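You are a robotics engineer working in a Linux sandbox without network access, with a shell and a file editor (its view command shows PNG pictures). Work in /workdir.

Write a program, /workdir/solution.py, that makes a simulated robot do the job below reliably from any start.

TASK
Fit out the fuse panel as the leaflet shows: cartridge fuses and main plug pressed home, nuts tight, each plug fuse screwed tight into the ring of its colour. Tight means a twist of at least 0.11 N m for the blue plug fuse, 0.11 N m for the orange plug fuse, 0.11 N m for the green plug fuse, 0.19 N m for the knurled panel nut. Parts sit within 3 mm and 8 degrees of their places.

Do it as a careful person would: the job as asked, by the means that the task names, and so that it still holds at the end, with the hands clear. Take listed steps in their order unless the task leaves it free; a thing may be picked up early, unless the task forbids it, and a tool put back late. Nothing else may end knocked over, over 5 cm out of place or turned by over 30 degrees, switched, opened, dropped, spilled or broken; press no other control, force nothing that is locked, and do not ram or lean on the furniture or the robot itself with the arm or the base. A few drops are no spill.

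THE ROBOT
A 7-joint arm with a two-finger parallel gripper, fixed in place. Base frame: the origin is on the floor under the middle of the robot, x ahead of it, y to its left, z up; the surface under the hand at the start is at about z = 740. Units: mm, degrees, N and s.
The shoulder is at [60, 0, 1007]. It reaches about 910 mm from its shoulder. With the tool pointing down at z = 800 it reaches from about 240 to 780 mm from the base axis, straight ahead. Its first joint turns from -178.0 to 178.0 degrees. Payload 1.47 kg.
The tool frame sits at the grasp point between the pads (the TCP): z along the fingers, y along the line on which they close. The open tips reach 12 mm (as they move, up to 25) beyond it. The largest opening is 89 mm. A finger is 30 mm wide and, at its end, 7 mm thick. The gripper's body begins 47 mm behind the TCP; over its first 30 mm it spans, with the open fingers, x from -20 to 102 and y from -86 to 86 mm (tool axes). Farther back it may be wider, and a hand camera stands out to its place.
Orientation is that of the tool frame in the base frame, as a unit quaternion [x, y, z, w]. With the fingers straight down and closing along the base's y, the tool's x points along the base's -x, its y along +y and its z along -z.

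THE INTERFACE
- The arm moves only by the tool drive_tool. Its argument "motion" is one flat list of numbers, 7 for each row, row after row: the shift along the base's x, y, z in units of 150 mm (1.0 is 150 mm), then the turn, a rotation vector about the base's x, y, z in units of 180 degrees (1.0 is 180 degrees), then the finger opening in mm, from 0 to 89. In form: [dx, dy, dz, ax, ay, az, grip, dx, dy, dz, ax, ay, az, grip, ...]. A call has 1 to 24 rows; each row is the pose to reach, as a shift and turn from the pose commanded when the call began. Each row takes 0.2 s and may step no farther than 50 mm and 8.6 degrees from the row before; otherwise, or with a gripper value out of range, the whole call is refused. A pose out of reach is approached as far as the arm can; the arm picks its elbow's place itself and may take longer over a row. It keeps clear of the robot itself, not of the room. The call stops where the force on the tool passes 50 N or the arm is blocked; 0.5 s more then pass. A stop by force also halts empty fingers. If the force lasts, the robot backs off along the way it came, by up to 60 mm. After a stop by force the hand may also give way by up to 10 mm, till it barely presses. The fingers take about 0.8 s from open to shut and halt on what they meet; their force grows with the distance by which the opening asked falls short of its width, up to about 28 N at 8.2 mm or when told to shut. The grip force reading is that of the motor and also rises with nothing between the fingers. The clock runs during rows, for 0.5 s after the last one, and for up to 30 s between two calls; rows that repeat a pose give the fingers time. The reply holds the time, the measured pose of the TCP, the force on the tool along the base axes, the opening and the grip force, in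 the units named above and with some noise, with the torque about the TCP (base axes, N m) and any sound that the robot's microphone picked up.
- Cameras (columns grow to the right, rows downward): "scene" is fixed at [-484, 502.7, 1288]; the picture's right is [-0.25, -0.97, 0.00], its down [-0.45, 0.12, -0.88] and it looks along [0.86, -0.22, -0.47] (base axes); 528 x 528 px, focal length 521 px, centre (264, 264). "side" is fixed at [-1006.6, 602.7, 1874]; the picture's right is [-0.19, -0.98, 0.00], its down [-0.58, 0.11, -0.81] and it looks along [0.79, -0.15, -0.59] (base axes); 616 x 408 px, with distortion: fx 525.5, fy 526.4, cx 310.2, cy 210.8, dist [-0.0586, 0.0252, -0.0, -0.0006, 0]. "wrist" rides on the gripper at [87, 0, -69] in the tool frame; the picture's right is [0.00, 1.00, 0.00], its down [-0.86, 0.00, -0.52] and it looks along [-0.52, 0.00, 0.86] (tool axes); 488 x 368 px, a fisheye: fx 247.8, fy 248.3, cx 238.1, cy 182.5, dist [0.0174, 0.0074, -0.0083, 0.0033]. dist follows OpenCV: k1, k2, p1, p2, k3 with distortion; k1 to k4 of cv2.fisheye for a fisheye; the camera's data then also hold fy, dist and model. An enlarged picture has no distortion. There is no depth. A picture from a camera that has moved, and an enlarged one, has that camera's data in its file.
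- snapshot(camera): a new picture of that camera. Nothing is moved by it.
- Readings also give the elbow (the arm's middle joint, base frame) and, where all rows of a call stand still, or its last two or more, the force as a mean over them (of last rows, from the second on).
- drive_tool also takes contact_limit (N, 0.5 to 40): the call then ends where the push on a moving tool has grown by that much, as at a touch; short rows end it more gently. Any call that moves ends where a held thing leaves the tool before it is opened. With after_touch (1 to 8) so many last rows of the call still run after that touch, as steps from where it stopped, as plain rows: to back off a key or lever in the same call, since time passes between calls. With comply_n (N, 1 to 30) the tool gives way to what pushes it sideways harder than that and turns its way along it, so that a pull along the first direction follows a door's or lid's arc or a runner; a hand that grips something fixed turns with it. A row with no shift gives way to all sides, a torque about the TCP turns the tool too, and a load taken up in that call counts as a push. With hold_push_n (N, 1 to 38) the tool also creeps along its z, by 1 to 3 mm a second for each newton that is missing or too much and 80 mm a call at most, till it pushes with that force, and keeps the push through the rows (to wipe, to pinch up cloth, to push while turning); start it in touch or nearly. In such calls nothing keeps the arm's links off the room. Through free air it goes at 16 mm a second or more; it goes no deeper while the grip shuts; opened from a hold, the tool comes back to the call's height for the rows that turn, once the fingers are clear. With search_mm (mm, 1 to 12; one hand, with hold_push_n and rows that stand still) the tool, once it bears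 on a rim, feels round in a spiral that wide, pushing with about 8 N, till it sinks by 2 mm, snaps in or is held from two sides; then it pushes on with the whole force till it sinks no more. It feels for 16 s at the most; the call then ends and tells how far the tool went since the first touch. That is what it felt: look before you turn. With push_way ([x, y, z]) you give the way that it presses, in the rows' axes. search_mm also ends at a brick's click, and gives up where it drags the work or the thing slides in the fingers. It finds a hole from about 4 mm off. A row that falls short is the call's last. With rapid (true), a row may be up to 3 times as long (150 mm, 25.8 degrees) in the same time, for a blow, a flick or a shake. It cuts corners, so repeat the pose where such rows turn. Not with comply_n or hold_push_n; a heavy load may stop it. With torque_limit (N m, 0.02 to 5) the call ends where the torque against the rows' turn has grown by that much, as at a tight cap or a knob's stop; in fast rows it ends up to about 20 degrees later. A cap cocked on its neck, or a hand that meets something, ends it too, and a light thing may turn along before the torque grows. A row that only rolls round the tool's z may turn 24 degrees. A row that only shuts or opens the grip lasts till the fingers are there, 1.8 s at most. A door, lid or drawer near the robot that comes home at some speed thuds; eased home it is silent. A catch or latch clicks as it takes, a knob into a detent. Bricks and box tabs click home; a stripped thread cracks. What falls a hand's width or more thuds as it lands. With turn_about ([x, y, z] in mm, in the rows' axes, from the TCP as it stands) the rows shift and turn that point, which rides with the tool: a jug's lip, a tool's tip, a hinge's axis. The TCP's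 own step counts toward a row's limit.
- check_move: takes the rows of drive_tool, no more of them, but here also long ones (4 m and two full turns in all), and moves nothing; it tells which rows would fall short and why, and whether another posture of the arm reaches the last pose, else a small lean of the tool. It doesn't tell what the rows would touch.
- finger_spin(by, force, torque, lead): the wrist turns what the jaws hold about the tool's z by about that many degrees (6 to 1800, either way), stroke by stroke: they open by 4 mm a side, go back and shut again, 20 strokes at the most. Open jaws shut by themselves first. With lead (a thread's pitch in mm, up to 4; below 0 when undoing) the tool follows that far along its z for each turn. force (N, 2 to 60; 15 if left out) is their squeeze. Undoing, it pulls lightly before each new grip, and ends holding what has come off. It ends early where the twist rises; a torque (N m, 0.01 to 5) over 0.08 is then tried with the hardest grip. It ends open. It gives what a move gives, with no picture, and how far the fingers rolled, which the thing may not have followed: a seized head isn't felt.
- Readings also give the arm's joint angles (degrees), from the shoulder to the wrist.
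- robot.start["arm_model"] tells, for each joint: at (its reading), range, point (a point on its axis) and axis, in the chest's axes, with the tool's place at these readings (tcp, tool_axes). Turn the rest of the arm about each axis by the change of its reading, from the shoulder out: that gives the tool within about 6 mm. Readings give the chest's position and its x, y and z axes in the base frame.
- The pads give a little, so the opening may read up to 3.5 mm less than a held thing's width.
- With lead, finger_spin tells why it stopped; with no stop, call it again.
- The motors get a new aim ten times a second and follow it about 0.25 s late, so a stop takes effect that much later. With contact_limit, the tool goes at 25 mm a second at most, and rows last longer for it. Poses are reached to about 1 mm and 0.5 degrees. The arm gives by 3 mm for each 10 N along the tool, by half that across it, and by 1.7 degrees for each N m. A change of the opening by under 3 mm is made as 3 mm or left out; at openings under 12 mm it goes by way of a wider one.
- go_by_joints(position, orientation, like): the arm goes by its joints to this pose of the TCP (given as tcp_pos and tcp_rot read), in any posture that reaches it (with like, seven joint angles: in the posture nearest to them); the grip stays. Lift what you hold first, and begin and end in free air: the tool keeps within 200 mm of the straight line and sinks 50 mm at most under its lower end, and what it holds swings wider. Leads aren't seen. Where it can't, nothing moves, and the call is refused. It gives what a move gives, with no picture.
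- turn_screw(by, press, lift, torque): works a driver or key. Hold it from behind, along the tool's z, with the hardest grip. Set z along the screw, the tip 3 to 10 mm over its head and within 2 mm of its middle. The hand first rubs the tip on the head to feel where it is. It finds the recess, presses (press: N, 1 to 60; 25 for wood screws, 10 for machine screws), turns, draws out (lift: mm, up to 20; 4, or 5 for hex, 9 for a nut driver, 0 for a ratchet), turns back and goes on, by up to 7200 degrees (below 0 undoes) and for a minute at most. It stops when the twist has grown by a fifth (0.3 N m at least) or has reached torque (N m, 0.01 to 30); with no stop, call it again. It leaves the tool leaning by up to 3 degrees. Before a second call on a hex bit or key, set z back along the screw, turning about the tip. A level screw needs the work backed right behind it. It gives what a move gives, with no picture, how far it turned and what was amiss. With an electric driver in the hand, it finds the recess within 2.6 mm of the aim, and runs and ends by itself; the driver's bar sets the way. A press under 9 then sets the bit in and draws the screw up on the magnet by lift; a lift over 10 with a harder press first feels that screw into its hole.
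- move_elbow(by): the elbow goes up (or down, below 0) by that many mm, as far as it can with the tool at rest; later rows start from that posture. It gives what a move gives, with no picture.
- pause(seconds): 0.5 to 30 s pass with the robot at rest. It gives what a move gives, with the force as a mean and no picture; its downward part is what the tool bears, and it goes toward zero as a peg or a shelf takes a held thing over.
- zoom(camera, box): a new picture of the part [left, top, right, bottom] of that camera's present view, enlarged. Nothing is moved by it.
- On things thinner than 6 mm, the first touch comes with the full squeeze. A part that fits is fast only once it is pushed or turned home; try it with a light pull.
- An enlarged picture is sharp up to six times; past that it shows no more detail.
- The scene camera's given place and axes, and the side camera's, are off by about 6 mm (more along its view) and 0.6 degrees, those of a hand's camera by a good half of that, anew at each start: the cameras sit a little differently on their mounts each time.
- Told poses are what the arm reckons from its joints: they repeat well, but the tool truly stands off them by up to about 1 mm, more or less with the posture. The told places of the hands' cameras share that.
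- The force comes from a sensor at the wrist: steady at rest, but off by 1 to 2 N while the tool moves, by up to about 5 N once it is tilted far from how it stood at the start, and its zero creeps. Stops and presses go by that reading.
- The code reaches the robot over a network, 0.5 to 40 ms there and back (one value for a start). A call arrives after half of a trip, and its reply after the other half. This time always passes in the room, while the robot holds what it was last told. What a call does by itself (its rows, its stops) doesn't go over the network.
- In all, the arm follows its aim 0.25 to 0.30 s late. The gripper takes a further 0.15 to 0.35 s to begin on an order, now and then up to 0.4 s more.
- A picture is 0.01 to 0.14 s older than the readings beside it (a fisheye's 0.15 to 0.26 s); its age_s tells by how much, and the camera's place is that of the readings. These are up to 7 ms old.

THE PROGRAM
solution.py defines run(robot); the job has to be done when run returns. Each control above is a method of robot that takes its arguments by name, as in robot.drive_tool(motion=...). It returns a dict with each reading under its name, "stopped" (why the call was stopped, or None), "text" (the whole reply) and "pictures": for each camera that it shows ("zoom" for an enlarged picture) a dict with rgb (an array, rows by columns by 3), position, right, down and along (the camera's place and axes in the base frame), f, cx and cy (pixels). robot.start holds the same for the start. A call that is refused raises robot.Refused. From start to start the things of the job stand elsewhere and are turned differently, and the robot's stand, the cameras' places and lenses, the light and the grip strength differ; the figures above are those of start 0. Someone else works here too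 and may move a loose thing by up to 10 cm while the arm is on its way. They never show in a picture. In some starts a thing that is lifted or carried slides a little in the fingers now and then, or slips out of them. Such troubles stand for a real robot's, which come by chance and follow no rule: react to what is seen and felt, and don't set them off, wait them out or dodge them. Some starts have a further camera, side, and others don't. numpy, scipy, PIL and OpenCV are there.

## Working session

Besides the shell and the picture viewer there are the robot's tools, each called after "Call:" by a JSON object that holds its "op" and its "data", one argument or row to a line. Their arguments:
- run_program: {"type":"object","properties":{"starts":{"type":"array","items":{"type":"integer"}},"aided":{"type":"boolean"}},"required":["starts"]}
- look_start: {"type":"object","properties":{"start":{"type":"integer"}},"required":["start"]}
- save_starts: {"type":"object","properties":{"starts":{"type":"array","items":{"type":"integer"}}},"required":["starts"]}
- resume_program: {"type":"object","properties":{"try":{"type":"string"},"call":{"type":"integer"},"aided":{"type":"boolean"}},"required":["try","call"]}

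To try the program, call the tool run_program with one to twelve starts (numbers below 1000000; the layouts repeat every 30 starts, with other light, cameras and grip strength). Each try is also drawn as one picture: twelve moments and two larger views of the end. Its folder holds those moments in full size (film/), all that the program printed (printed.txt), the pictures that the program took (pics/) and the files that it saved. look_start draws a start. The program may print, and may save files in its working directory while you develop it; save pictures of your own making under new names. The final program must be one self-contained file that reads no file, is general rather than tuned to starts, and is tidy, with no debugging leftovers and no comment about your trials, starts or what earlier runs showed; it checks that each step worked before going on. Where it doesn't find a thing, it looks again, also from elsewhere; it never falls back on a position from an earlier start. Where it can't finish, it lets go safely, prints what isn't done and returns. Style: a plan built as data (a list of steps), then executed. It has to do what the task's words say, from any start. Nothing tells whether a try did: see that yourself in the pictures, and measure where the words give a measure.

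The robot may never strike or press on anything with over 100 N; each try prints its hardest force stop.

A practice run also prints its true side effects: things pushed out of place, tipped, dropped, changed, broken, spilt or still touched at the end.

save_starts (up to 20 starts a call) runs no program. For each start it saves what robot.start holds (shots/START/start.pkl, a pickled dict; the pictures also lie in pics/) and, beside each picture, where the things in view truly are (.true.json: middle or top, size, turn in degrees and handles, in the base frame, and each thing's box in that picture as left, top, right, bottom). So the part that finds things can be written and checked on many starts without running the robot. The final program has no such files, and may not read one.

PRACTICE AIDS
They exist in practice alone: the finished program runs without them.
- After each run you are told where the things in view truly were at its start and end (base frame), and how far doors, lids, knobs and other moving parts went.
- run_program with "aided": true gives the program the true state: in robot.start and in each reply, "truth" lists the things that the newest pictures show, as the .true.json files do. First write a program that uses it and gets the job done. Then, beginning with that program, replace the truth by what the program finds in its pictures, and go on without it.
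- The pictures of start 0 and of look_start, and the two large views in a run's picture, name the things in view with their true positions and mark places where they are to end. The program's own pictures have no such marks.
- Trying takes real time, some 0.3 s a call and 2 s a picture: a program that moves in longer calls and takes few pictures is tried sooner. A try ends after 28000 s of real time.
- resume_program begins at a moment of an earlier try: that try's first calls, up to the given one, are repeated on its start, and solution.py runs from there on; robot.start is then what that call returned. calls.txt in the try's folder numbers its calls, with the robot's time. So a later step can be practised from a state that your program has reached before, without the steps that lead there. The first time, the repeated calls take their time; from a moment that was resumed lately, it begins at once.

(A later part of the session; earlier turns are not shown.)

Call:
{"op": "run_program", "data": {
  "starts": [0,2,8,9,10,11,12,13,14,15,16,17],
  "aided": true
}}

```text
start 0: the program ran to its end; ended at 44 s after 39 calls; force stops 0; side effects: none; picture: runs/010_start0/film.png
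truly, at the start (base frame, mm): panel cover middle [344.0, 288.0, 751.0], turned -46.0 degrees; cartridge fuse middle [204.0, 498.0, 761.0], turned -45.0 degrees; cartridge fuse middle [237.0, 532.0, 761.0], turned -45.0 degrees; knurled panel nut middle [243.0, 460.0, 755.0], turned -2.0 degrees; knurled panel nut middle [165.0, 462.0, 755.0], turned -64.0 degrees; blue plug fuse middle [483.0, 122.0, 758.0], turned -39.0 degrees; orange plug fuse middle [562.0, 28.0, 758.0], turned -65.0 degrees; green plug fuse middle [742.0, 245.0, 758.0], turned 136.0 degrees; blue plug fuse middle [640.0, 68.0, 758.0], turned 43.0 degrees; main plug middle [97.0, 549.0, 762.0], turned 165.0 degrees; fuse panel middle [463.0, 421.0, 763.0], turned -45.0 degrees; drilled fuse block middle [587.0, 191.0, 751.0], turned -45.0 degrees
truly, at the end (base frame, mm): panel cover middle [344.0, 288.0, 751.0], turned -46.0 degrees; cartridge fuse middle [204.0, 498.0, 761.0], turned -45.0 degrees; cartridge fuse middle [237.0, 532.0, 761.0], turned -45.0 degrees; knurled panel nut middle [243.0, 460.0, 755.0], turned -2.0 degrees; knurled panel nut middle [165.0, 462.0, 755.0], turned -64.0 degrees; blue plug fuse middle [483.0, 122.0, 758.0], turned -39.0 degrees; orange plug fuse middle [562.0, 28.0, 758.0], turned -65.0 degrees; green plug fuse middle [742.0, 245.0, 758.0], turned 136.0 degrees; blue plug fuse middle [640.0, 68.0, 758.0], turned 43.0 degrees; main plug middle [97.0, 549.0, 762.0], turned 165.0 degrees; drilled fuse block middle [587.0, 191.0, 751.0], turned -45.0 degrees; fuse panel middle [463.0, 421.0, 763.0], turned -45.0 degrees
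truly, parts that move: green mailer right inner wall turns from 90 (shut) to 0 (open) degrees: -0 at the start, -0 to -0 on the way, -0 at the end; green mailer right wall top turns from 90 (shut) to 0 (open) degrees: -0 at the start, -0 to -0 on the way, -0 at the end; green mailer right outer wall turns from 90 (shut) to 0 (open) degrees: -0 at the start, -0 to -0 on the way, -0 at the end; green mailer right front ear turns from 90 (shut) to 0 (open) degrees: -0 at the start, -0 to -0 on the way, -0 at the end

start 2: the program ran to its end; ended at 46 s after 39 calls; force stops 0; side effects: none; picture: runs/010_start2/film.png
truly, at the start (base frame, mm): panel cover middle [378.0, 267.0, 751.0], turned -38.0 degrees; cartridge fuse middle [248.0, 489.0, 761.0], turned -45.0 degrees; cartridge fuse middle [282.0, 523.0, 761.0], turned -45.0 degrees; knurled panel nut middle [189.0, 362.0, 747.0], turned 38.0 degrees; knurled panel nut middle [169.0, 566.0, 747.0], turned -173.0 degrees; blue plug fuse middle [701.0, 87.0, 758.0], turned -140.0 degrees; orange plug fuse middle [751.0, 128.0, 758.0], turned -14.0 degrees; green plug fuse middle [567.0, 78.0, 758.0], turned -114.0 degrees; blue plug fuse middle [712.0, 227.0, 758.0], turned -20.0 degrees; main plug middle [485.0, 610.0, 762.0], turned -119.0 degrees; drilled fuse block middle [622.0, 156.0, 751.0], turned -45.0 degrees
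truly, at the end (base frame, mm): panel cover middle [378.0, 267.0, 751.0], turned -38.0 degrees; cartridge fuse middle [248.0, 489.0, 761.0], turned -45.0 degrees; cartridge fuse middle [282.0, 523.0, 761.0], turned -45.0 degrees; knurled panel nut middle [189.0, 362.0, 747.0], turned 38.0 degrees; knurled panel nut middle [169.0, 566.0, 747.0], turned -173.0 degrees; blue plug fuse middle [701.0, 87.0, 758.0], turned -140.0 degrees; orange plug fuse middle [751.0, 128.0, 758.0], turned -14.0 degrees; green plug fuse middle [567.0, 78.0, 758.0], turned -114.0 degrees; blue plug fuse middle [712.0, 227.0, 758.0], turned -20.0 degrees; main plug middle [485.0, 610.0, 762.0], turned -119.0 degrees; drilled fuse block middle [622.0, 156.0, 751.0], turned -45.0 degrees; fuse panel leaflet middle [741.0, 478.0, 873.0], turned -57.0 degrees; fuse panel middle [499.0, 385.0, 763.0], turned -45.0 degrees
truly, parts that move: green mailer right inner wall turns from 90 (shut) to 0 (open) degrees: -0 at the start, -0 to -0 on the way, -0 at the end; green mailer right wall top turns from 90 (shut) to 0 (open) degrees: -0 at the start, -0 to -0 on the way, -0 at the end; green mailer right outer wall turns from 90 (shut) to 0 (open) degrees: -0 at the start, -0 to -0 on the way, -0 at the end; green mailer right back ear turns from 90 (shut) to 0 (open) degrees: 0 at the start, 0 to 0 on the way, 0 at the end; green mailer right front ear turns from 90 (shut) to 0 (open) degrees: -0 at the start, -0 to -0 on the way, -0 at the end

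start 8: the program ran to its end; ended at 46 s after 39 calls; force stops 0; side effects: none; picture: runs/010_start8/film.png
truly, at the start (base frame, mm): panel cover middle [374.0, 258.0, 751.0], turned -42.0 degrees; cartridge fuse middle [238.0, 518.0, 761.0], turned -38.0 degrees; cartridge fuse middle [268.0, 556.0, 761.0], turned -38.0 degrees; knurled panel nut middle [170.0, 389.0, 747.0], turned -148.0 degrees; knurled panel nut middle [283.0, 661.0, 755.0], turned 71.0 degrees; blue plug fuse middle [599.0, 21.0, 758.0], turned -104.0 degrees; orange plug fuse middle [752.0, 129.0, 758.0], turned 51.0 degrees; green plug fuse middle [692.0, 65.0, 758.0], turned -172.0 degrees; blue plug fuse middle [725.0, 204.0, 758.0], turned -79.0 degrees; main plug middle [113.0, 421.0, 762.0], turned 120.0 degrees; fuse panel middle [499.0, 385.0, 763.0], turned -45.0 degrees; fuse parts board middle [256.0, 541.0, 752.0], turned -38.0 degrees; drilled fuse block middle [622.0, 156.0, 751.0], turned -45.0 degrees
truly, at the end (base frame, mm): panel cover middle [374.0, 258.0, 751.0], turned -42.0 degrees; cartridge fuse middle [238.0, 518.0, 761.0], turned -38.0 degrees; cartridge fuse middle [268.0, 556.0, 761.0], turned -38.0 degrees; knurled panel nut middle [170.0, 389.0, 747.0], turned -148.0 degrees; knurled panel nut middle [283.0, 661.0, 755.0], turned 71.0 degrees; blue plug fuse middle [599.0, 21.0, 758.0], turned -104.0 degrees; orange plug fuse middle [752.0, 129.0, 758.0], turned 51.0 degrees; green plug fuse middle [692.0, 65.0, 758.0], turned -172.0 degrees; blue plug fuse middle [725.0, 204.0, 758.0], turned -79.0 degrees; main plug middle [113.0, 421.0, 762.0], turned 120.0 degrees; drilled fuse block middle [622.0, 156.0, 751.0],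 turned -45.0 degrees; fuse panel middle [499.0, 385.0, 763.0], turned -45.0 degrees; fuse panel leaflet middle [690.0, 532.0, 873.0], turned -60.0 degrees
truly, parts that move: green mailer right inner wall turns from 90 (shut) to 0 (open) degrees: -0 at the start, -0 to -0 on the way, -0 at the end; green mailer right wall top turns from 90 (shut) to 0 (open) degrees: -0 at the start, -0 to -0 on the way, -0 at the end; green mailer right outer wall turns from 90 (shut) to 0 (open) degrees: -0 at the start, -0 to -0 on the way, -0 at the end; green mailer right back ear turns from 90 (shut) to 0 (open) degrees: 0 at the start, 0 to 0 on the way, 0 at the end; green mailer right lid wing turns from 90 (shut) to 0 (open) degrees: 0 at the start, 0 to 0 on the way, 0 at the end; green mailer right front ear turns from 90 (shut) to 0 (open) degrees: -0 at the start, -0 to -0 on the way, -0 at the end

start 9: the program ran to its end; ended at 45 s after 39 calls; force stops 0; side effects: none; picture: runs/010_start9/film.png
truly, at the start (base frame, mm): panel cover middle [257.0, 317.0, 751.0], turned -44.0 degrees; cartridge fuse middle [142.0, 524.0, 761.0], turned -45.0 degrees; cartridge fuse middle [176.0, 558.0, 761.0], turned -45.0 degrees; knurled panel nut middle [61.0, 450.0, 747.0], turned 54.0 degrees; knurled panel nut middle [98.0, 594.0, 747.0], turned 84.0 degrees; blue plug fuse middle [625.0, 166.0, 758.0], turned -130.0 degrees; orange plug fuse middle [659.0, 381.0, 758.0], turned -132.0 degrees; green plug fuse middle [501.0, 53.0, 758.0], turned 133.0 degrees; blue plug fuse middle [401.0, 142.0, 758.0], turned 40.0 degrees; main plug middle [190.0, 715.0, 758.0], turned -93.0 degrees; fuse parts board middle [163.0, 544.0, 752.0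], turned -45.0 degrees; fuse panel middle [392.0, 421.0, 763.0], turned -45.0 degrees; fuse panel leaflet middle [475.0, 667.0, 873.0], turned -38.0 degrees
truly, at the end (base frame, mm): panel cover middle [257.0, 317.0, 751.0], turned -44.0 degrees; cartridge fuse middle [142.0, 524.0, 761.0], turned -45.0 degrees; cartridge fuse middle [176.0, 558.0, 761.0], turned -45.0 degrees; knurled panel nut middle [61.0, 450.0, 747.0], turned 54.0 degrees; knurled panel nut middle [98.0, 594.0, 747.0], turned 84.0 degrees; blue plug fuse middle [625.0, 166.0, 758.0], turned -130.0 degrees; orange plug fuse middle [659.0, 381.0, 758.0], turned -132.0 degrees; green plug fuse middle [501.0, 53.0, 758.0], turned 133.0 degrees; blue plug fuse middle [401.0, 142.0, 758.0], turned 40.0 degrees; main plug middle [190.0, 715.0, 758.0], turned -93.0 degrees; drilled fuse block middle [516.0, 191.0, 751.0], turned -45.0 degrees; fuse panel middle [392.0, 421.0, 763.0], turned -45.0 degrees
truly, parts that move: green mailer right inner wall turns from 90 (shut) to 0 (open) degrees: -0 at the start, -0 to -0 on the way, -0 at the end; green mailer right wall top turns from 90 (shut) to 0 (open) degrees: -0 at the start, -0 to -0 on the way, -0 at the end; green mailer right outer wall turns from 90 (shut) to 0 (open) degrees: -0 at the start, -0 to -0 on the way, -0 at the end; green mailer right back ear turns from 90 (shut) to 0 (open) degrees: 0 at the start, 0 to 0 on the way, 0 at the end; green mailer right lid wing turns from 90 (shut) to 0 (open) degrees: 0 at the start, 0 to 0 on the way, 0 at the end; green mailer right front ear turns from 90 (shut) to 0 (open) degrees: -0 at the start, -0 to -0 on the way, -0 at the end

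start 10: the program ran to its end; ended at 45 s after 39 calls; force stops 0; side effects: none; picture: runs/010_start10/film.png
truly, at the start (base frame, mm): panel cover middle [319.0, 237.0, 751.0], turned -45.0 degrees; cartridge fuse middle [213.0, 453.0, 761.0], turned -45.0 degrees; cartridge fuse middle [247.0, 487.0, 761.0], turned -45.0 degrees; knurled panel nut middle [355.0, 501.0, 749.0], turned 82.0 degrees; knurled panel nut middle [162.0, 592.0, 747.0], turned -160.0 degrees; blue plug fuse middle [524.0, 14.0, 758.0], turned 165.0 degrees; orange plug fuse middle [644.0, 20.0, 758.0], turned 157.0 degrees; green plug fuse middle [753.0, 243.0, 758.0], turned -34.0 degrees; blue plug fuse middle [719.0, 94.0, 758.0], turned -22.0 degrees; main plug middle [338.0, 657.0, 762.0], turned -105.0 degrees; fuse parts board middle [233.0, 474.0, 752.0], turned -45.0 degrees; fuse panel middle [463.0, 350.0, 763.0], turned -45.0 degrees; fuse panel leaflet middle [641.0, 498.0, 873.0], turned -55.0 degrees
truly, at the end (base frame, mm): panel cover middle [319.0, 237.0, 751.0], turned -45.0 degrees; cartridge fuse middle [213.0, 453.0, 761.0], turned -45.0 degrees; cartridge fuse middle [247.0, 487.0, 761.0], turned -45.0 degrees; knurled panel nut middle [355.0, 501.0, 749.0], turned 82.0 degrees; knurled panel nut middle [162.0, 592.0, 747.0], turned -160.0 degrees; blue plug fuse middle [524.0, 14.0, 758.0], turned 165.0 degrees; orange plug fuse middle [644.0, 20.0, 758.0], turned 157.0 degrees; green plug fuse middle [753.0, 243.0, 758.0], turned -34.0 degrees; blue plug fuse middle [719.0, 94.0, 758.0], turned -22.0 degrees; main plug middle [338.0, 657.0, 762.0], turned -105.0 degrees; drilled fuse block middle [587.0, 120.0, 751.0],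 turned -45.0 degrees; fuse panel middle [463.0, 350.0, 763.0], turned -45.0 degrees; fuse panel leaflet middle [641.0, 498.0, 873.0], turned -55.0 degrees
truly, parts that move: green mailer right inner wall turns from 90 (shut) to 0 (open) degrees: -0 at the start, -0 to -0 on the way, -0 at the end; green mailer right wall top turns from 90 (shut) to 0 (open) degrees: -0 at the start, -0 to -0 on the way, -0 at the end; green mailer right outer wall turns from 90 (shut) to 0 (open) degrees: -0 at the start, -0 to -0 on the way, -0 at the end; green mailer right back ear turns from 90 (shut) to 0 (open) degrees: 0 at the start, 0 to 0 on the way, 0 at the end; green mailer right lid wing turns from 90 (shut) to 0 (open) degrees: 0 at the start, 0 to 0 on the way, 0 at the end

start 11: the program ran to its end; ended at 45 s after 39 calls; force stops 0; side effects: none; picture: runs/010_start11/film.png
truly, at the start (base frame, mm): panel cover middle [404.0, 388.0, 751.0], turned -43.0 degrees; cartridge fuse middle [284.0, 595.0, 761.0], turned -45.0 degrees; cartridge fuse middle [317.0, 629.0, 761.0], turned -45.0 degrees; knurled panel nut middle [208.0, 667.0, 747.0], turned 22.0 degrees; knurled panel nut middle [205.0, 490.0, 747.0], turned -34.0 degrees; blue plug fuse middle [615.0, 254.0, 766.0], turned 80.0 degrees; orange plug fuse middle [514.0, 196.0, 758.0], turned 12.0 degrees; green plug fuse middle [857.0, 320.0, 758.0], turned -160.0 degrees; blue plug fuse middle [587.0, 181.0, 758.0], turned 95.0 degrees; main plug middle [452.0, 699.0, 762.0], turned 178.0 degrees; drilled fuse block middle [659.0, 260.0, 751.0], turned -39.0 degrees
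truly, at the end (base frame, mm): panel cover middle [404.0, 388.0, 751.0], turned -43.0 degrees; cartridge fuse middle [284.0, 595.0, 761.0], turned -45.0 degrees; cartridge fuse middle [317.0, 629.0, 761.0], turned -45.0 degrees; knurled panel nut middle [208.0, 667.0, 747.0], turned 22.0 degrees; knurled panel nut middle [205.0, 490.0, 747.0], turned -34.0 degrees; blue plug fuse middle [615.0, 254.0, 766.0], turned 80.0 degrees; orange plug fuse middle [514.0, 196.0, 758.0], turned 12.0 degrees; green plug fuse middle [857.0, 320.0, 758.0], turned -160.0 degrees; blue plug fuse middle [587.0, 181.0, 758.0], turned 95.0 degrees; main plug middle [452.0, 699.0, 762.0], turned 178.0 degrees; drilled fuse block middle [659.0, 260.0, 751.0], turned -39.0 degrees; fuse panel middle [534.0, 491.0, 763.0], turned -45.0 degrees; fuse panel leaflet middle [683.0, 702.0, 873.0], turned -44.0 degrees
truly, parts that move: green mailer right inner wall turns from 90 (shut) to 0 (open) degrees: -0 at the start, -0 to -0 on the way, -0 at the end; green mailer right wall top turns from 90 (shut) to 0 (open) degrees: -0 at the start, -0 to -0 on the way, -0 at the end; green mailer right outer wall turns from 90 (shut) to 0 (open) degrees: -0 at the start, -0 to -0 on the way, -0 at the end; green mailer right back ear turns from 90 (shut) to 0 (open) degrees: 0 at the start, 0 to 0 on the way, 0 at the end; green mailer right front ear turns from 90 (shut) to 0 (open) degrees: -0 at the start, -0 to -0 on the way, -0 at the end

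start 12: the program ran to its end; ended at 118 s after 72 calls; force stops 0; side effects: none; picture: runs/010_start12/film.png
truly, at the start (base frame, mm): panel cover middle [268.0, 293.0, 751.0], turned -45.0 degrees; cartridge fuse middle [105.0, 512.0, 761.0], turned -34.0 degrees; cartridge fuse middle [131.0, 552.0, 761.0], turned -34.0 degrees; knurled panel nut middle [280.0, 583.0, 747.0], turned -40.0 degrees; knurled panel nut middle [35.0, 488.0, 755.0], turned -117.0 degrees; blue plug fuse middle [558.0, 77.0, 758.0], turned 57.0 degrees; orange plug fuse middle [448.0, 88.0, 758.0], turned -117.0 degrees; green plug fuse middle [589.0, 271.0, 758.0], turned -28.0 degrees; blue plug fuse middle [715.0, 222.0, 758.0], turned 29.0 degrees; main plug middle [226.0, 681.0, 762.0], turned -151.0 degrees; fuse parts board middle [121.0, 536.0, 752.0], turned -34.0 degrees
truly, at the end (base frame, mm): panel cover middle [268.0, 293.0, 751.0], turned -45.0 degrees; cartridge fuse middle [105.0, 512.0, 761.0], turned -34.0 degrees; cartridge fuse middle [131.0, 552.0, 761.0], turned -34.0 degrees; knurled panel nut middle [280.0, 583.0, 747.0], turned -40.0 degrees; knurled panel nut middle [35.0, 488.0, 755.0], turned -117.0 degrees; blue plug fuse middle [558.0, 77.0, 758.0], turned 57.0 degrees; orange plug fuse middle [448.0, 88.0, 758.0], turned -117.0 degrees; green plug fuse middle [589.0, 271.0, 758.0], turned -28.0 degrees; blue plug fuse middle [715.0, 222.0, 758.0], turned 29.0 degrees; main plug middle [226.0, 681.0, 762.0], turned -151.0 degrees; fuse panel middle [392.0, 421.0, 763.0], turned -45.0 degrees; fuse panel leaflet middle [602.0, 568.0, 873.0], turned -32.0 degrees; drilled fuse block middle [516.0, 191.0, 751.0],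 turned -45.0 degrees; fuse parts board middle [121.0, 536.0, 752.0], turned -34.0 degrees
truly, parts that move: green mailer right inner wall turns from 90 (shut) to 0 (open) degrees: -0 at the start, -0 to -0 on the way, -0 at the end; green mailer right wall top turns from 90 (shut) to 0 (open) degrees: -0 at the start, -0 to -0 on the way, -0 at the end; green mailer right outer wall turns from 90 (shut) to 0 (open) degrees: -0 at the start, -0 to -0 on the way, -0 at the end; green mailer right back ear turns from 90 (shut) to 0 (open) degrees: 0 at the start, 0 to 0 on the way, 0 at the end; green mailer right lid wing turns from 90 (shut) to 0 (open) degrees: 0 at the start, 0 to 0 on the way, 0 at the end; green mailer right front ear turns from 90 (shut) to 0 (open) degrees: -0 at the start, -0 to -0 on the way, -0 at the end

start 13: the program ran to its end; ended at 46 s after 39 calls; force stops 0; side effects: none; picture: runs/010_start13/film.png
truly, at the start (base frame, mm): panel cover middle [362.0, 287.0, 751.0], turned -46.0 degrees; cartridge fuse middle [235.0, 532.0, 761.0], turned -48.0 degrees; cartridge fuse middle [271.0, 564.0, 761.0], turned -48.0 degrees; knurled panel nut middle [58.0, 499.0, 747.0], turned 180.0 degrees; knurled panel nut middle [71.0, 596.0, 747.0], turned -27.0 degrees; blue plug fuse middle [510.0, 87.0, 758.0], turned -153.0 degrees; orange plug fuse middle [562.0, 56.0, 758.0], turned -159.0 degrees; green plug fuse middle [667.0, 273.0, 758.0], turned 107.0 degrees; blue plug fuse middle [761.0, 231.0, 758.0], turned -56.0 degrees; main plug middle [173.0, 641.0, 762.0], turned 88.0 degrees; fuse panel middle [463.0, 421.0, 763.0], turned -45.0 degrees; drilled fuse block middle [587.0, 191.0, 751.0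], turned -45.0 degrees; fuse panel leaflet middle [687.0, 515.0, 873.0], turned -48.0 degrees; fuse parts board middle [257.0, 551.0, 752.0], turned -48.0 degrees
truly, at the end (base frame, mm): panel cover middle [362.0, 287.0, 751.0], turned -46.0 degrees; cartridge fuse middle [235.0, 532.0, 761.0], turned -48.0 degrees; cartridge fuse middle [271.0, 564.0, 761.0], turned -48.0 degrees; knurled panel nut middle [58.0, 499.0, 747.0], turned 180.0 degrees; knurled panel nut middle [71.0, 596.0, 747.0], turned -27.0 degrees; blue plug fuse middle [510.0, 87.0, 758.0], turned -153.0 degrees; orange plug fuse middle [562.0, 56.0, 758.0], turned -159.0 degrees; green plug fuse middle [667.0, 273.0, 758.0], turned 107.0 degrees; blue plug fuse middle [761.0, 231.0, 758.0], turned -56.0 degrees; main plug middle [173.0, 641.0, 762.0], turned 88.0 degrees; drilled fuse block middle [587.0, 191.0, 751.0], turned -45.0 degrees; fuse panel leaflet middle [687.0, 515.0, 873.0], turned -48.0 degrees; fuse panel middle [463.0, 421.0, 763.0], turned -45.0 degrees
truly, parts that move: green mailer right inner wall turns from 90 (shut) to 0 (open) degrees: -0 at the start, -0 to -0 on the way, -0 at the end; green mailer right wall top turns from 90 (shut) to 0 (open) degrees: -0 at the start, -0 to -0 on the way, -0 at the end; green mailer right outer wall turns from 90 (shut) to 0 (open) degrees: -0 at the start, -0 to -0 on the way, -0 at the end; green mailer right front ear turns from 90 (shut) to 0 (open) degrees: -0 at the start, -0 to -0 on the way, -0 at the end; green mailer right back ear turns from 90 (shut) to 0 (open) degrees: 0 at the start, 0 to 0 on the way, 0 at the end

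start 14: the program ran to its end; ended at 46 s after 39 calls; force stops 0; side effects: none; picture: runs/010_start14/film.png
truly, at the start (base frame, mm): panel cover middle [274.0, 289.0, 751.0], turned -51.0 degrees; cartridge fuse middle [142.0, 524.0, 761.0], turned -45.0 degrees; cartridge fuse middle [176.0, 558.0, 761.0], turned -45.0 degrees; knurled panel nut middle [304.0, 609.0, 747.0], turned -158.0 degrees; knurled panel nut middle [120.0, 652.0, 747.0], turned 90.0 degrees; blue plug fuse middle [397.0, 97.0, 758.0], turned 169.0 degrees; orange plug fuse middle [549.0, 61.0, 758.0], turned 163.0 degrees; green plug fuse middle [580.0, 306.0, 758.0], turned -69.0 degrees; blue plug fuse middle [665.0, 382.0, 758.0], turned -36.0 degrees; main plug middle [74.0, 425.0, 762.0], turned -71.0 degrees; fuse panel middle [392.0, 421.0, 763.0], turned -45.0 degrees; drilled fuse block middle [516.0, 191.0, 751.0], turned -45.0 degrees; fuse panel leaflet middle [474.0, 639.0, 873.0], turned -47.0 degrees; fuse parts board middle [163.0, 544.0, 752.0], turned -45.0 degrees
truly, at the end (base frame, mm): panel cover middle [274.0, 289.0, 751.0], turned -51.0 degrees; cartridge fuse middle [142.0, 524.0, 761.0], turned -45.0 degrees; cartridge fuse middle [176.0, 558.0, 761.0], turned -45.0 degrees; knurled panel nut middle [304.0, 609.0, 747.0], turned -158.0 degrees; knurled panel nut middle [120.0, 652.0, 747.0], turned 90.0 degrees; blue plug fuse middle [397.0, 97.0, 758.0], turned 169.0 degrees; orange plug fuse middle [549.0, 61.0, 758.0], turned 163.0 degrees; green plug fuse middle [580.0, 306.0, 758.0], turned -69.0 degrees; blue plug fuse middle [665.0, 382.0, 758.0], turned -36.0 degrees; main plug middle [74.0, 425.0, 762.0], turned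 -71.0 degrees; drilled fuse block middle [516.0, 191.0, 751.0], turned -45.0 degrees; fuse panel middle [392.0, 421.0, 763.0], turned -45.0 degrees
truly, parts that move: green mailer right inner wall turns from 90 (shut) to 0 (open) degrees: -0 at the start, -0 to -0 on the way, -0 at the end; green mailer right wall top turns from 90 (shut) to 0 (open) degrees: -0 at the start, -0 to -0 on the way, -0 at the end; green mailer right back ear turns from 90 (shut) to 0 (open) degrees: 0 at the start, 0 to 0 on the way, 0 at the end; green mailer right outer wall turns from 90 (shut) to 0 (open) degrees: -0 at the start, -0 to -0 on the way, -0 at the end; green mailer right front ear turns from 90 (shut) to 0 (open) degrees: -0 at the start, -0 to -0 on the way, -0 at the end

start 15: the program ran to its end; ended at 45 s after 39 calls; force stops 0; side effects: none; picture: runs/010_start15/film.png
truly, at the start (base frame, mm): panel cover middle [336.0, 380.0, 751.0], turned -48.0 degrees; cartridge fuse middle [187.0, 574.0, 761.0], turned -43.0 degrees; cartridge fuse middle [219.0, 610.0, 761.0], turned -43.0 degrees; knurled panel nut middle [78.0, 674.0, 747.0], turned 101.0 degrees; knurled panel nut middle [221.0, 682.0, 755.0], turned -117.0 degrees; blue plug fuse middle [522.0, 177.0, 758.0], turned 127.0 degrees; orange plug fuse middle [462.0, 226.0, 758.0], turned -1.0 degrees; green plug fuse middle [638.0, 358.0, 758.0], turned 115.0 degrees; blue plug fuse middle [558.0, 73.0, 758.0], turned 43.0 degrees; main plug middle [100.0, 551.0, 770.0], turned -19.0 degrees; fuse parts board middle [207.0, 596.0, 752.0], turned -43.0 degrees
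truly, at the end (base frame, mm): panel cover middle [336.0, 380.0, 751.0], turned -48.0 degrees; cartridge fuse middle [187.0, 574.0, 761.0], turned -43.0 degrees; cartridge fuse middle [219.0, 610.0, 761.0], turned -43.0 degrees; knurled panel nut middle [78.0, 674.0, 747.0], turned 101.0 degrees; knurled panel nut middle [221.0, 682.0, 755.0], turned -117.0 degrees; blue plug fuse middle [522.0, 177.0, 758.0], turned 127.0 degrees; orange plug fuse middle [462.0, 226.0, 758.0], turned -1.0 degrees; green plug fuse middle [638.0, 358.0, 758.0], turned 115.0 degrees; blue plug fuse middle [558.0, 73.0, 758.0], turned 43.0 degrees; main plug middle [100.0, 551.0, 770.0], turned -19.0 degrees; drilled fuse block middle [587.0, 262.0, 751.0], turned -45.0 degrees; fuse panel middle [463.0, 491.0, 763.0], turned -45.0 degrees
truly, parts that move: green mailer right inner wall turns from 90 (shut) to 0 (open) degrees: -0 at the start, -0 to -0 on the way, -0 at the end; green mailer right wall top turns from 90 (shut) to 0 (open) degrees: -0 at the start, -0 to -0 on the way, -0 at the end; green mailer right outer wall turns from 90 (shut) to 0 (open) degrees: -0 at the start, -0 to -0 on the way, -0 at the end; green mailer right back ear turns from 90 (shut) to 0 (open) degrees: 0 at the start, 0 to 0 on the way, 0 at the end; green mailer right front ear turns from 90 (shut) to 0 (open) degrees: -0 at the start, -0 to -0 on the way, -0 at the end

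start 16: the program ran to its end; ended at 42 s after 39 calls; force stops 0; side effects: none; picture: runs/010_start16/film.png
truly, at the start (base frame, mm): panel cover middle [418.0, 224.0, 751.0], turned -43.0 degrees; cartridge fuse middle [271.0, 425.0, 761.0], turned -44.0 degrees; cartridge fuse middle [304.0, 460.0, 761.0], turned -44.0 degrees; knurled panel nut middle [259.0, 488.0, 755.0], turned -60.0 degrees; knurled panel nut middle [205.0, 430.0, 755.0], turned -10.0 degrees; blue plug fuse middle [617.0, 3.0, 758.0], turned 40.0 degrees; orange plug fuse middle [681.0, 205.0, 759.0], turned 52.0 degrees; green plug fuse middle [739.0, 100.0, 759.0], turned 126.0 degrees; blue plug fuse middle [745.0, 300.0, 758.0], turned -28.0 degrees; main plug middle [248.0, 574.0, 762.0], turned -152.0 degrees; drilled fuse block middle [658.0, 120.0, 751.0], turned -45.0 degrees
truly, at the end (base frame, mm): panel cover middle [418.0, 224.0, 751.0], turned -43.0 degrees; cartridge fuse middle [271.0, 425.0, 761.0], turned -44.0 degrees; cartridge fuse middle [304.0, 460.0, 761.0], turned -44.0 degrees; knurled panel nut middle [259.0, 488.0, 755.0], turned -60.0 degrees; knurled panel nut middle [205.0, 430.0, 755.0], turned -10.0 degrees; blue plug fuse middle [617.0, 3.0, 758.0], turned 40.0 degrees; orange plug fuse middle [681.0, 205.0, 759.0], turned 52.0 degrees; green plug fuse middle [739.0, 100.0, 759.0], turned 126.0 degrees; blue plug fuse middle [745.0, 300.0, 758.0], turned -28.0 degrees; main plug middle [248.0, 574.0, 762.0], turned -152.0 degrees; drilled fuse block middle [658.0, 120.0, 751.0], turned -45.0 degrees; fuse panel middle [534.0, 350.0, 763.0], turned -45.0 degrees
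truly, parts that move: green mailer right inner wall turns from 90 (shut) to 0 (open) degrees: -0 at the start, -0 to -0 on the way, -0 at the end; green mailer right wall top turns from 90 (shut) to 0 (open) degrees: -0 at the start, -0 to -0 on the way, -0 at the end; green mailer right outer wall turns from 90 (shut) to 0 (open) degrees: -0 at the start, -0 to -0 on the way, -0 at the end; green mailer right back ear turns from 90 (shut) to 0 (open) degrees: 0 at the start, 0 to 0 on the way, 0 at the end; green mailer right front ear turns from 90 (shut) to 0 (open) degrees: -0 at the start, -0 to -0 on the way, -0 at the end

start 17: the program ran to its end; ended at 50 s after 39 calls; force stops 0; side effects: none; picture: runs/010_start17/film.png
truly, at the start (base frame, mm): panel cover middle [430.0, 226.0, 751.0], turned -40.0 degrees; cartridge fuse middle [284.0, 453.0, 761.0], turned -45.0 degrees; cartridge fuse middle [317.0, 487.0, 761.0], turned -45.0 degrees; knurled panel nut middle [149.0, 466.0, 747.0], turned 55.0 degrees; knurled panel nut middle [187.0, 513.0, 747.0], turned -157.0 degrees; blue plug fuse middle [726.0, 35.0, 758.0], turned 134.0 degrees; orange plug fuse middle [608.0, -54.0, 758.0], turned -55.0 degrees; green plug fuse middle [852.0, 193.0, 758.0], turned 73.0 degrees; blue plug fuse middle [581.0, 37.0, 758.0], turned 112.0 degrees; main plug middle [242.0, 324.0, 762.0], turned 101.0 degrees; drilled fuse block middle [658.0, 120.0, 751.0], turned -45.0 degrees
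truly, at the end (base frame, mm): panel cover middle [430.0, 226.0, 751.0], turned -40.0 degrees; cartridge fuse middle [284.0, 453.0, 761.0], turned -45.0 degrees; cartridge fuse middle [317.0, 487.0, 761.0], turned -45.0 degrees; knurled panel nut middle [149.0, 466.0, 747.0], turned 55.0 degrees; knurled panel nut middle [187.0, 513.0, 747.0], turned -157.0 degrees; blue plug fuse middle [726.0, 35.0, 758.0], turned 134.0 degrees; orange plug fuse middle [608.0, -54.0, 758.0], turned -55.0 degrees; green plug fuse middle [852.0, 193.0, 758.0], turned 73.0 degrees; blue plug fuse middle [581.0, 37.0, 758.0], turned 112.0 degrees; main plug middle [242.0, 324.0, 762.0], turned 101.0 degrees; drilled fuse block middle [658.0, 120.0, 751.0], turned -45.0 degrees; fuse panel middle [534.0, 350.0, 763.0], turned -45.0 degrees; fuse panel leaflet middle [743.0, 465.0, 873.0], turned -60.0 degrees
truly, parts that move: green mailer right inner wall turns from 90 (shut) to 0 (open) degrees: -0 at the start, -0 to -0 on the way, -0 at the end; green mailer right wall top turns from 90 (shut) to 0 (open) degrees: -0 at the start, -0 to -0 on the way, -0 at the end; green mailer right outer wall turns from 90 (shut) to 0 (open) degrees: -0 at the start, -0 to -0 on the way, -0 at the end; green mailer right front ear turns from 90 (shut) to 0 (open) degrees: -0 at the start, -0 to -0 on the way, -0 at the end
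```

```bash
cd /workdir; grep -h '^time' runs/010*/log.txt; grep -A1 '^roll\|^{' runs/010_start12/log.txt | cut -c1-200
```

```text
time 1798232415.4983099 53.774030685424805
time 1798232417.3414044 52.093143939971924
time 1798232392.540157 57.03020215034485
time 1798232416.5198214 50.495973110198975
time 1798232442.8647988 44.528411626815796
time 1798232393.0535088 56.33651423454285
time 1798232440.206278 47.86104941368103
time 1798232441.5108116 46.22839140892029
time 1798232442.4339182 49.62694835662842
time 1798232392.445458 54.95675992965698
time 1798232391.2762663 55.58321213722229
time 1798232414.945583 53.10853910446167
roll 180 24 0 {} took 2.0999999999999943 [28.6, 12.0, 22.6, 106.0, -4.9, 62.7, 98.1] None
roll -180 24 0 {} took 2.299999999999997 [9.3, 15.4, 44.5, 105.5, -12.0, 63.9, -77.3] None
roll 180 24 0 {'torque_limit': 0.12} took 2.200000000000003 [28.2, 12.0, 23.1, 106.0, -5.1, 62.7, 98.2] None
roll -180 24 0 {} took 2.0999999999999943 [9.3, 15.4, 44.5, 105.4, -12.1, 64.0, -77.3] None
roll 180 12 0 {'torque_limit': 0.12} took 3.5 [28.2, 12.3, 23.2, 105.6, -5.2, 63.1, 98.4] None
roll -180 24 0 {} took 2.4000000000000057 [9.0, 15.5, 44.8, 105.4, -12.0, 64.0, -77.2] None
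roll 180 8.5 0 {'torque_limit': 0.12} took 4.900000000000006 [28.0, 12.4, 23.5, 105.5, -5.6, 63.3, 98.5] None
roll -180 24 0 {} took 2.0999999999999943 [8.6, 15.3, 45.2, 105.7, -12.1, 63.7, -76.9] None
roll 180 8.5 0 {} took 5.0 [27.8, 12.2, 23.6, 105.8, -5.3, 62.9, 98.4] None
roll -180 24 0 {} took 2.0999999999999943 [8.7, 15.8, 45.2, 105.3, -12.1, 64.1, -77.2] None
roll 180 24 2 {'rapid': True} took 2.200000000000003 [28.0, 12.2, 23.3, 106.2, -5.4, 62.5, 98.5] None
roll -180 24 0 {} took 2.1000000000000085 [9.1, 15.5, 44.7, 105.7, -12.2, 63.6, -77.0] None
roll 180 24 2 {'rapid': True, 'torque_limit': 0.12} took 2.1999999999999886 [28.3, 12.3, 23.0, 106.3, -5.2, 62.2, 98.2] None
roll -180 24 0 {} took 2.200000000000003 [9.5, 15.5, 44.4, 105.9, -12.2, 63.3, -77.0] None
roll 180 18 1.8 {'torque_limit': 0.12} took 2.5 [28.7, 12.4, 22.6, 106.4, -5.4, 62.0, 98.6] None
roll -180 24 0 {} took 2.1000000000000085 [9.6, 15.8, 44.2, 106.0, -12.2, 63.2, -77.0] None
roll 180 18 1.8 {} took 2.5999999999999943 [28.8, 12.5, 22.4, 106.7, -5.2, 61.7, 98.1] None
roll -180 24 0 {} took 2.0999999999999943 [9.3, 15.8, 44.5, 106.3, -12.5, 62.8, -76.9] None
```

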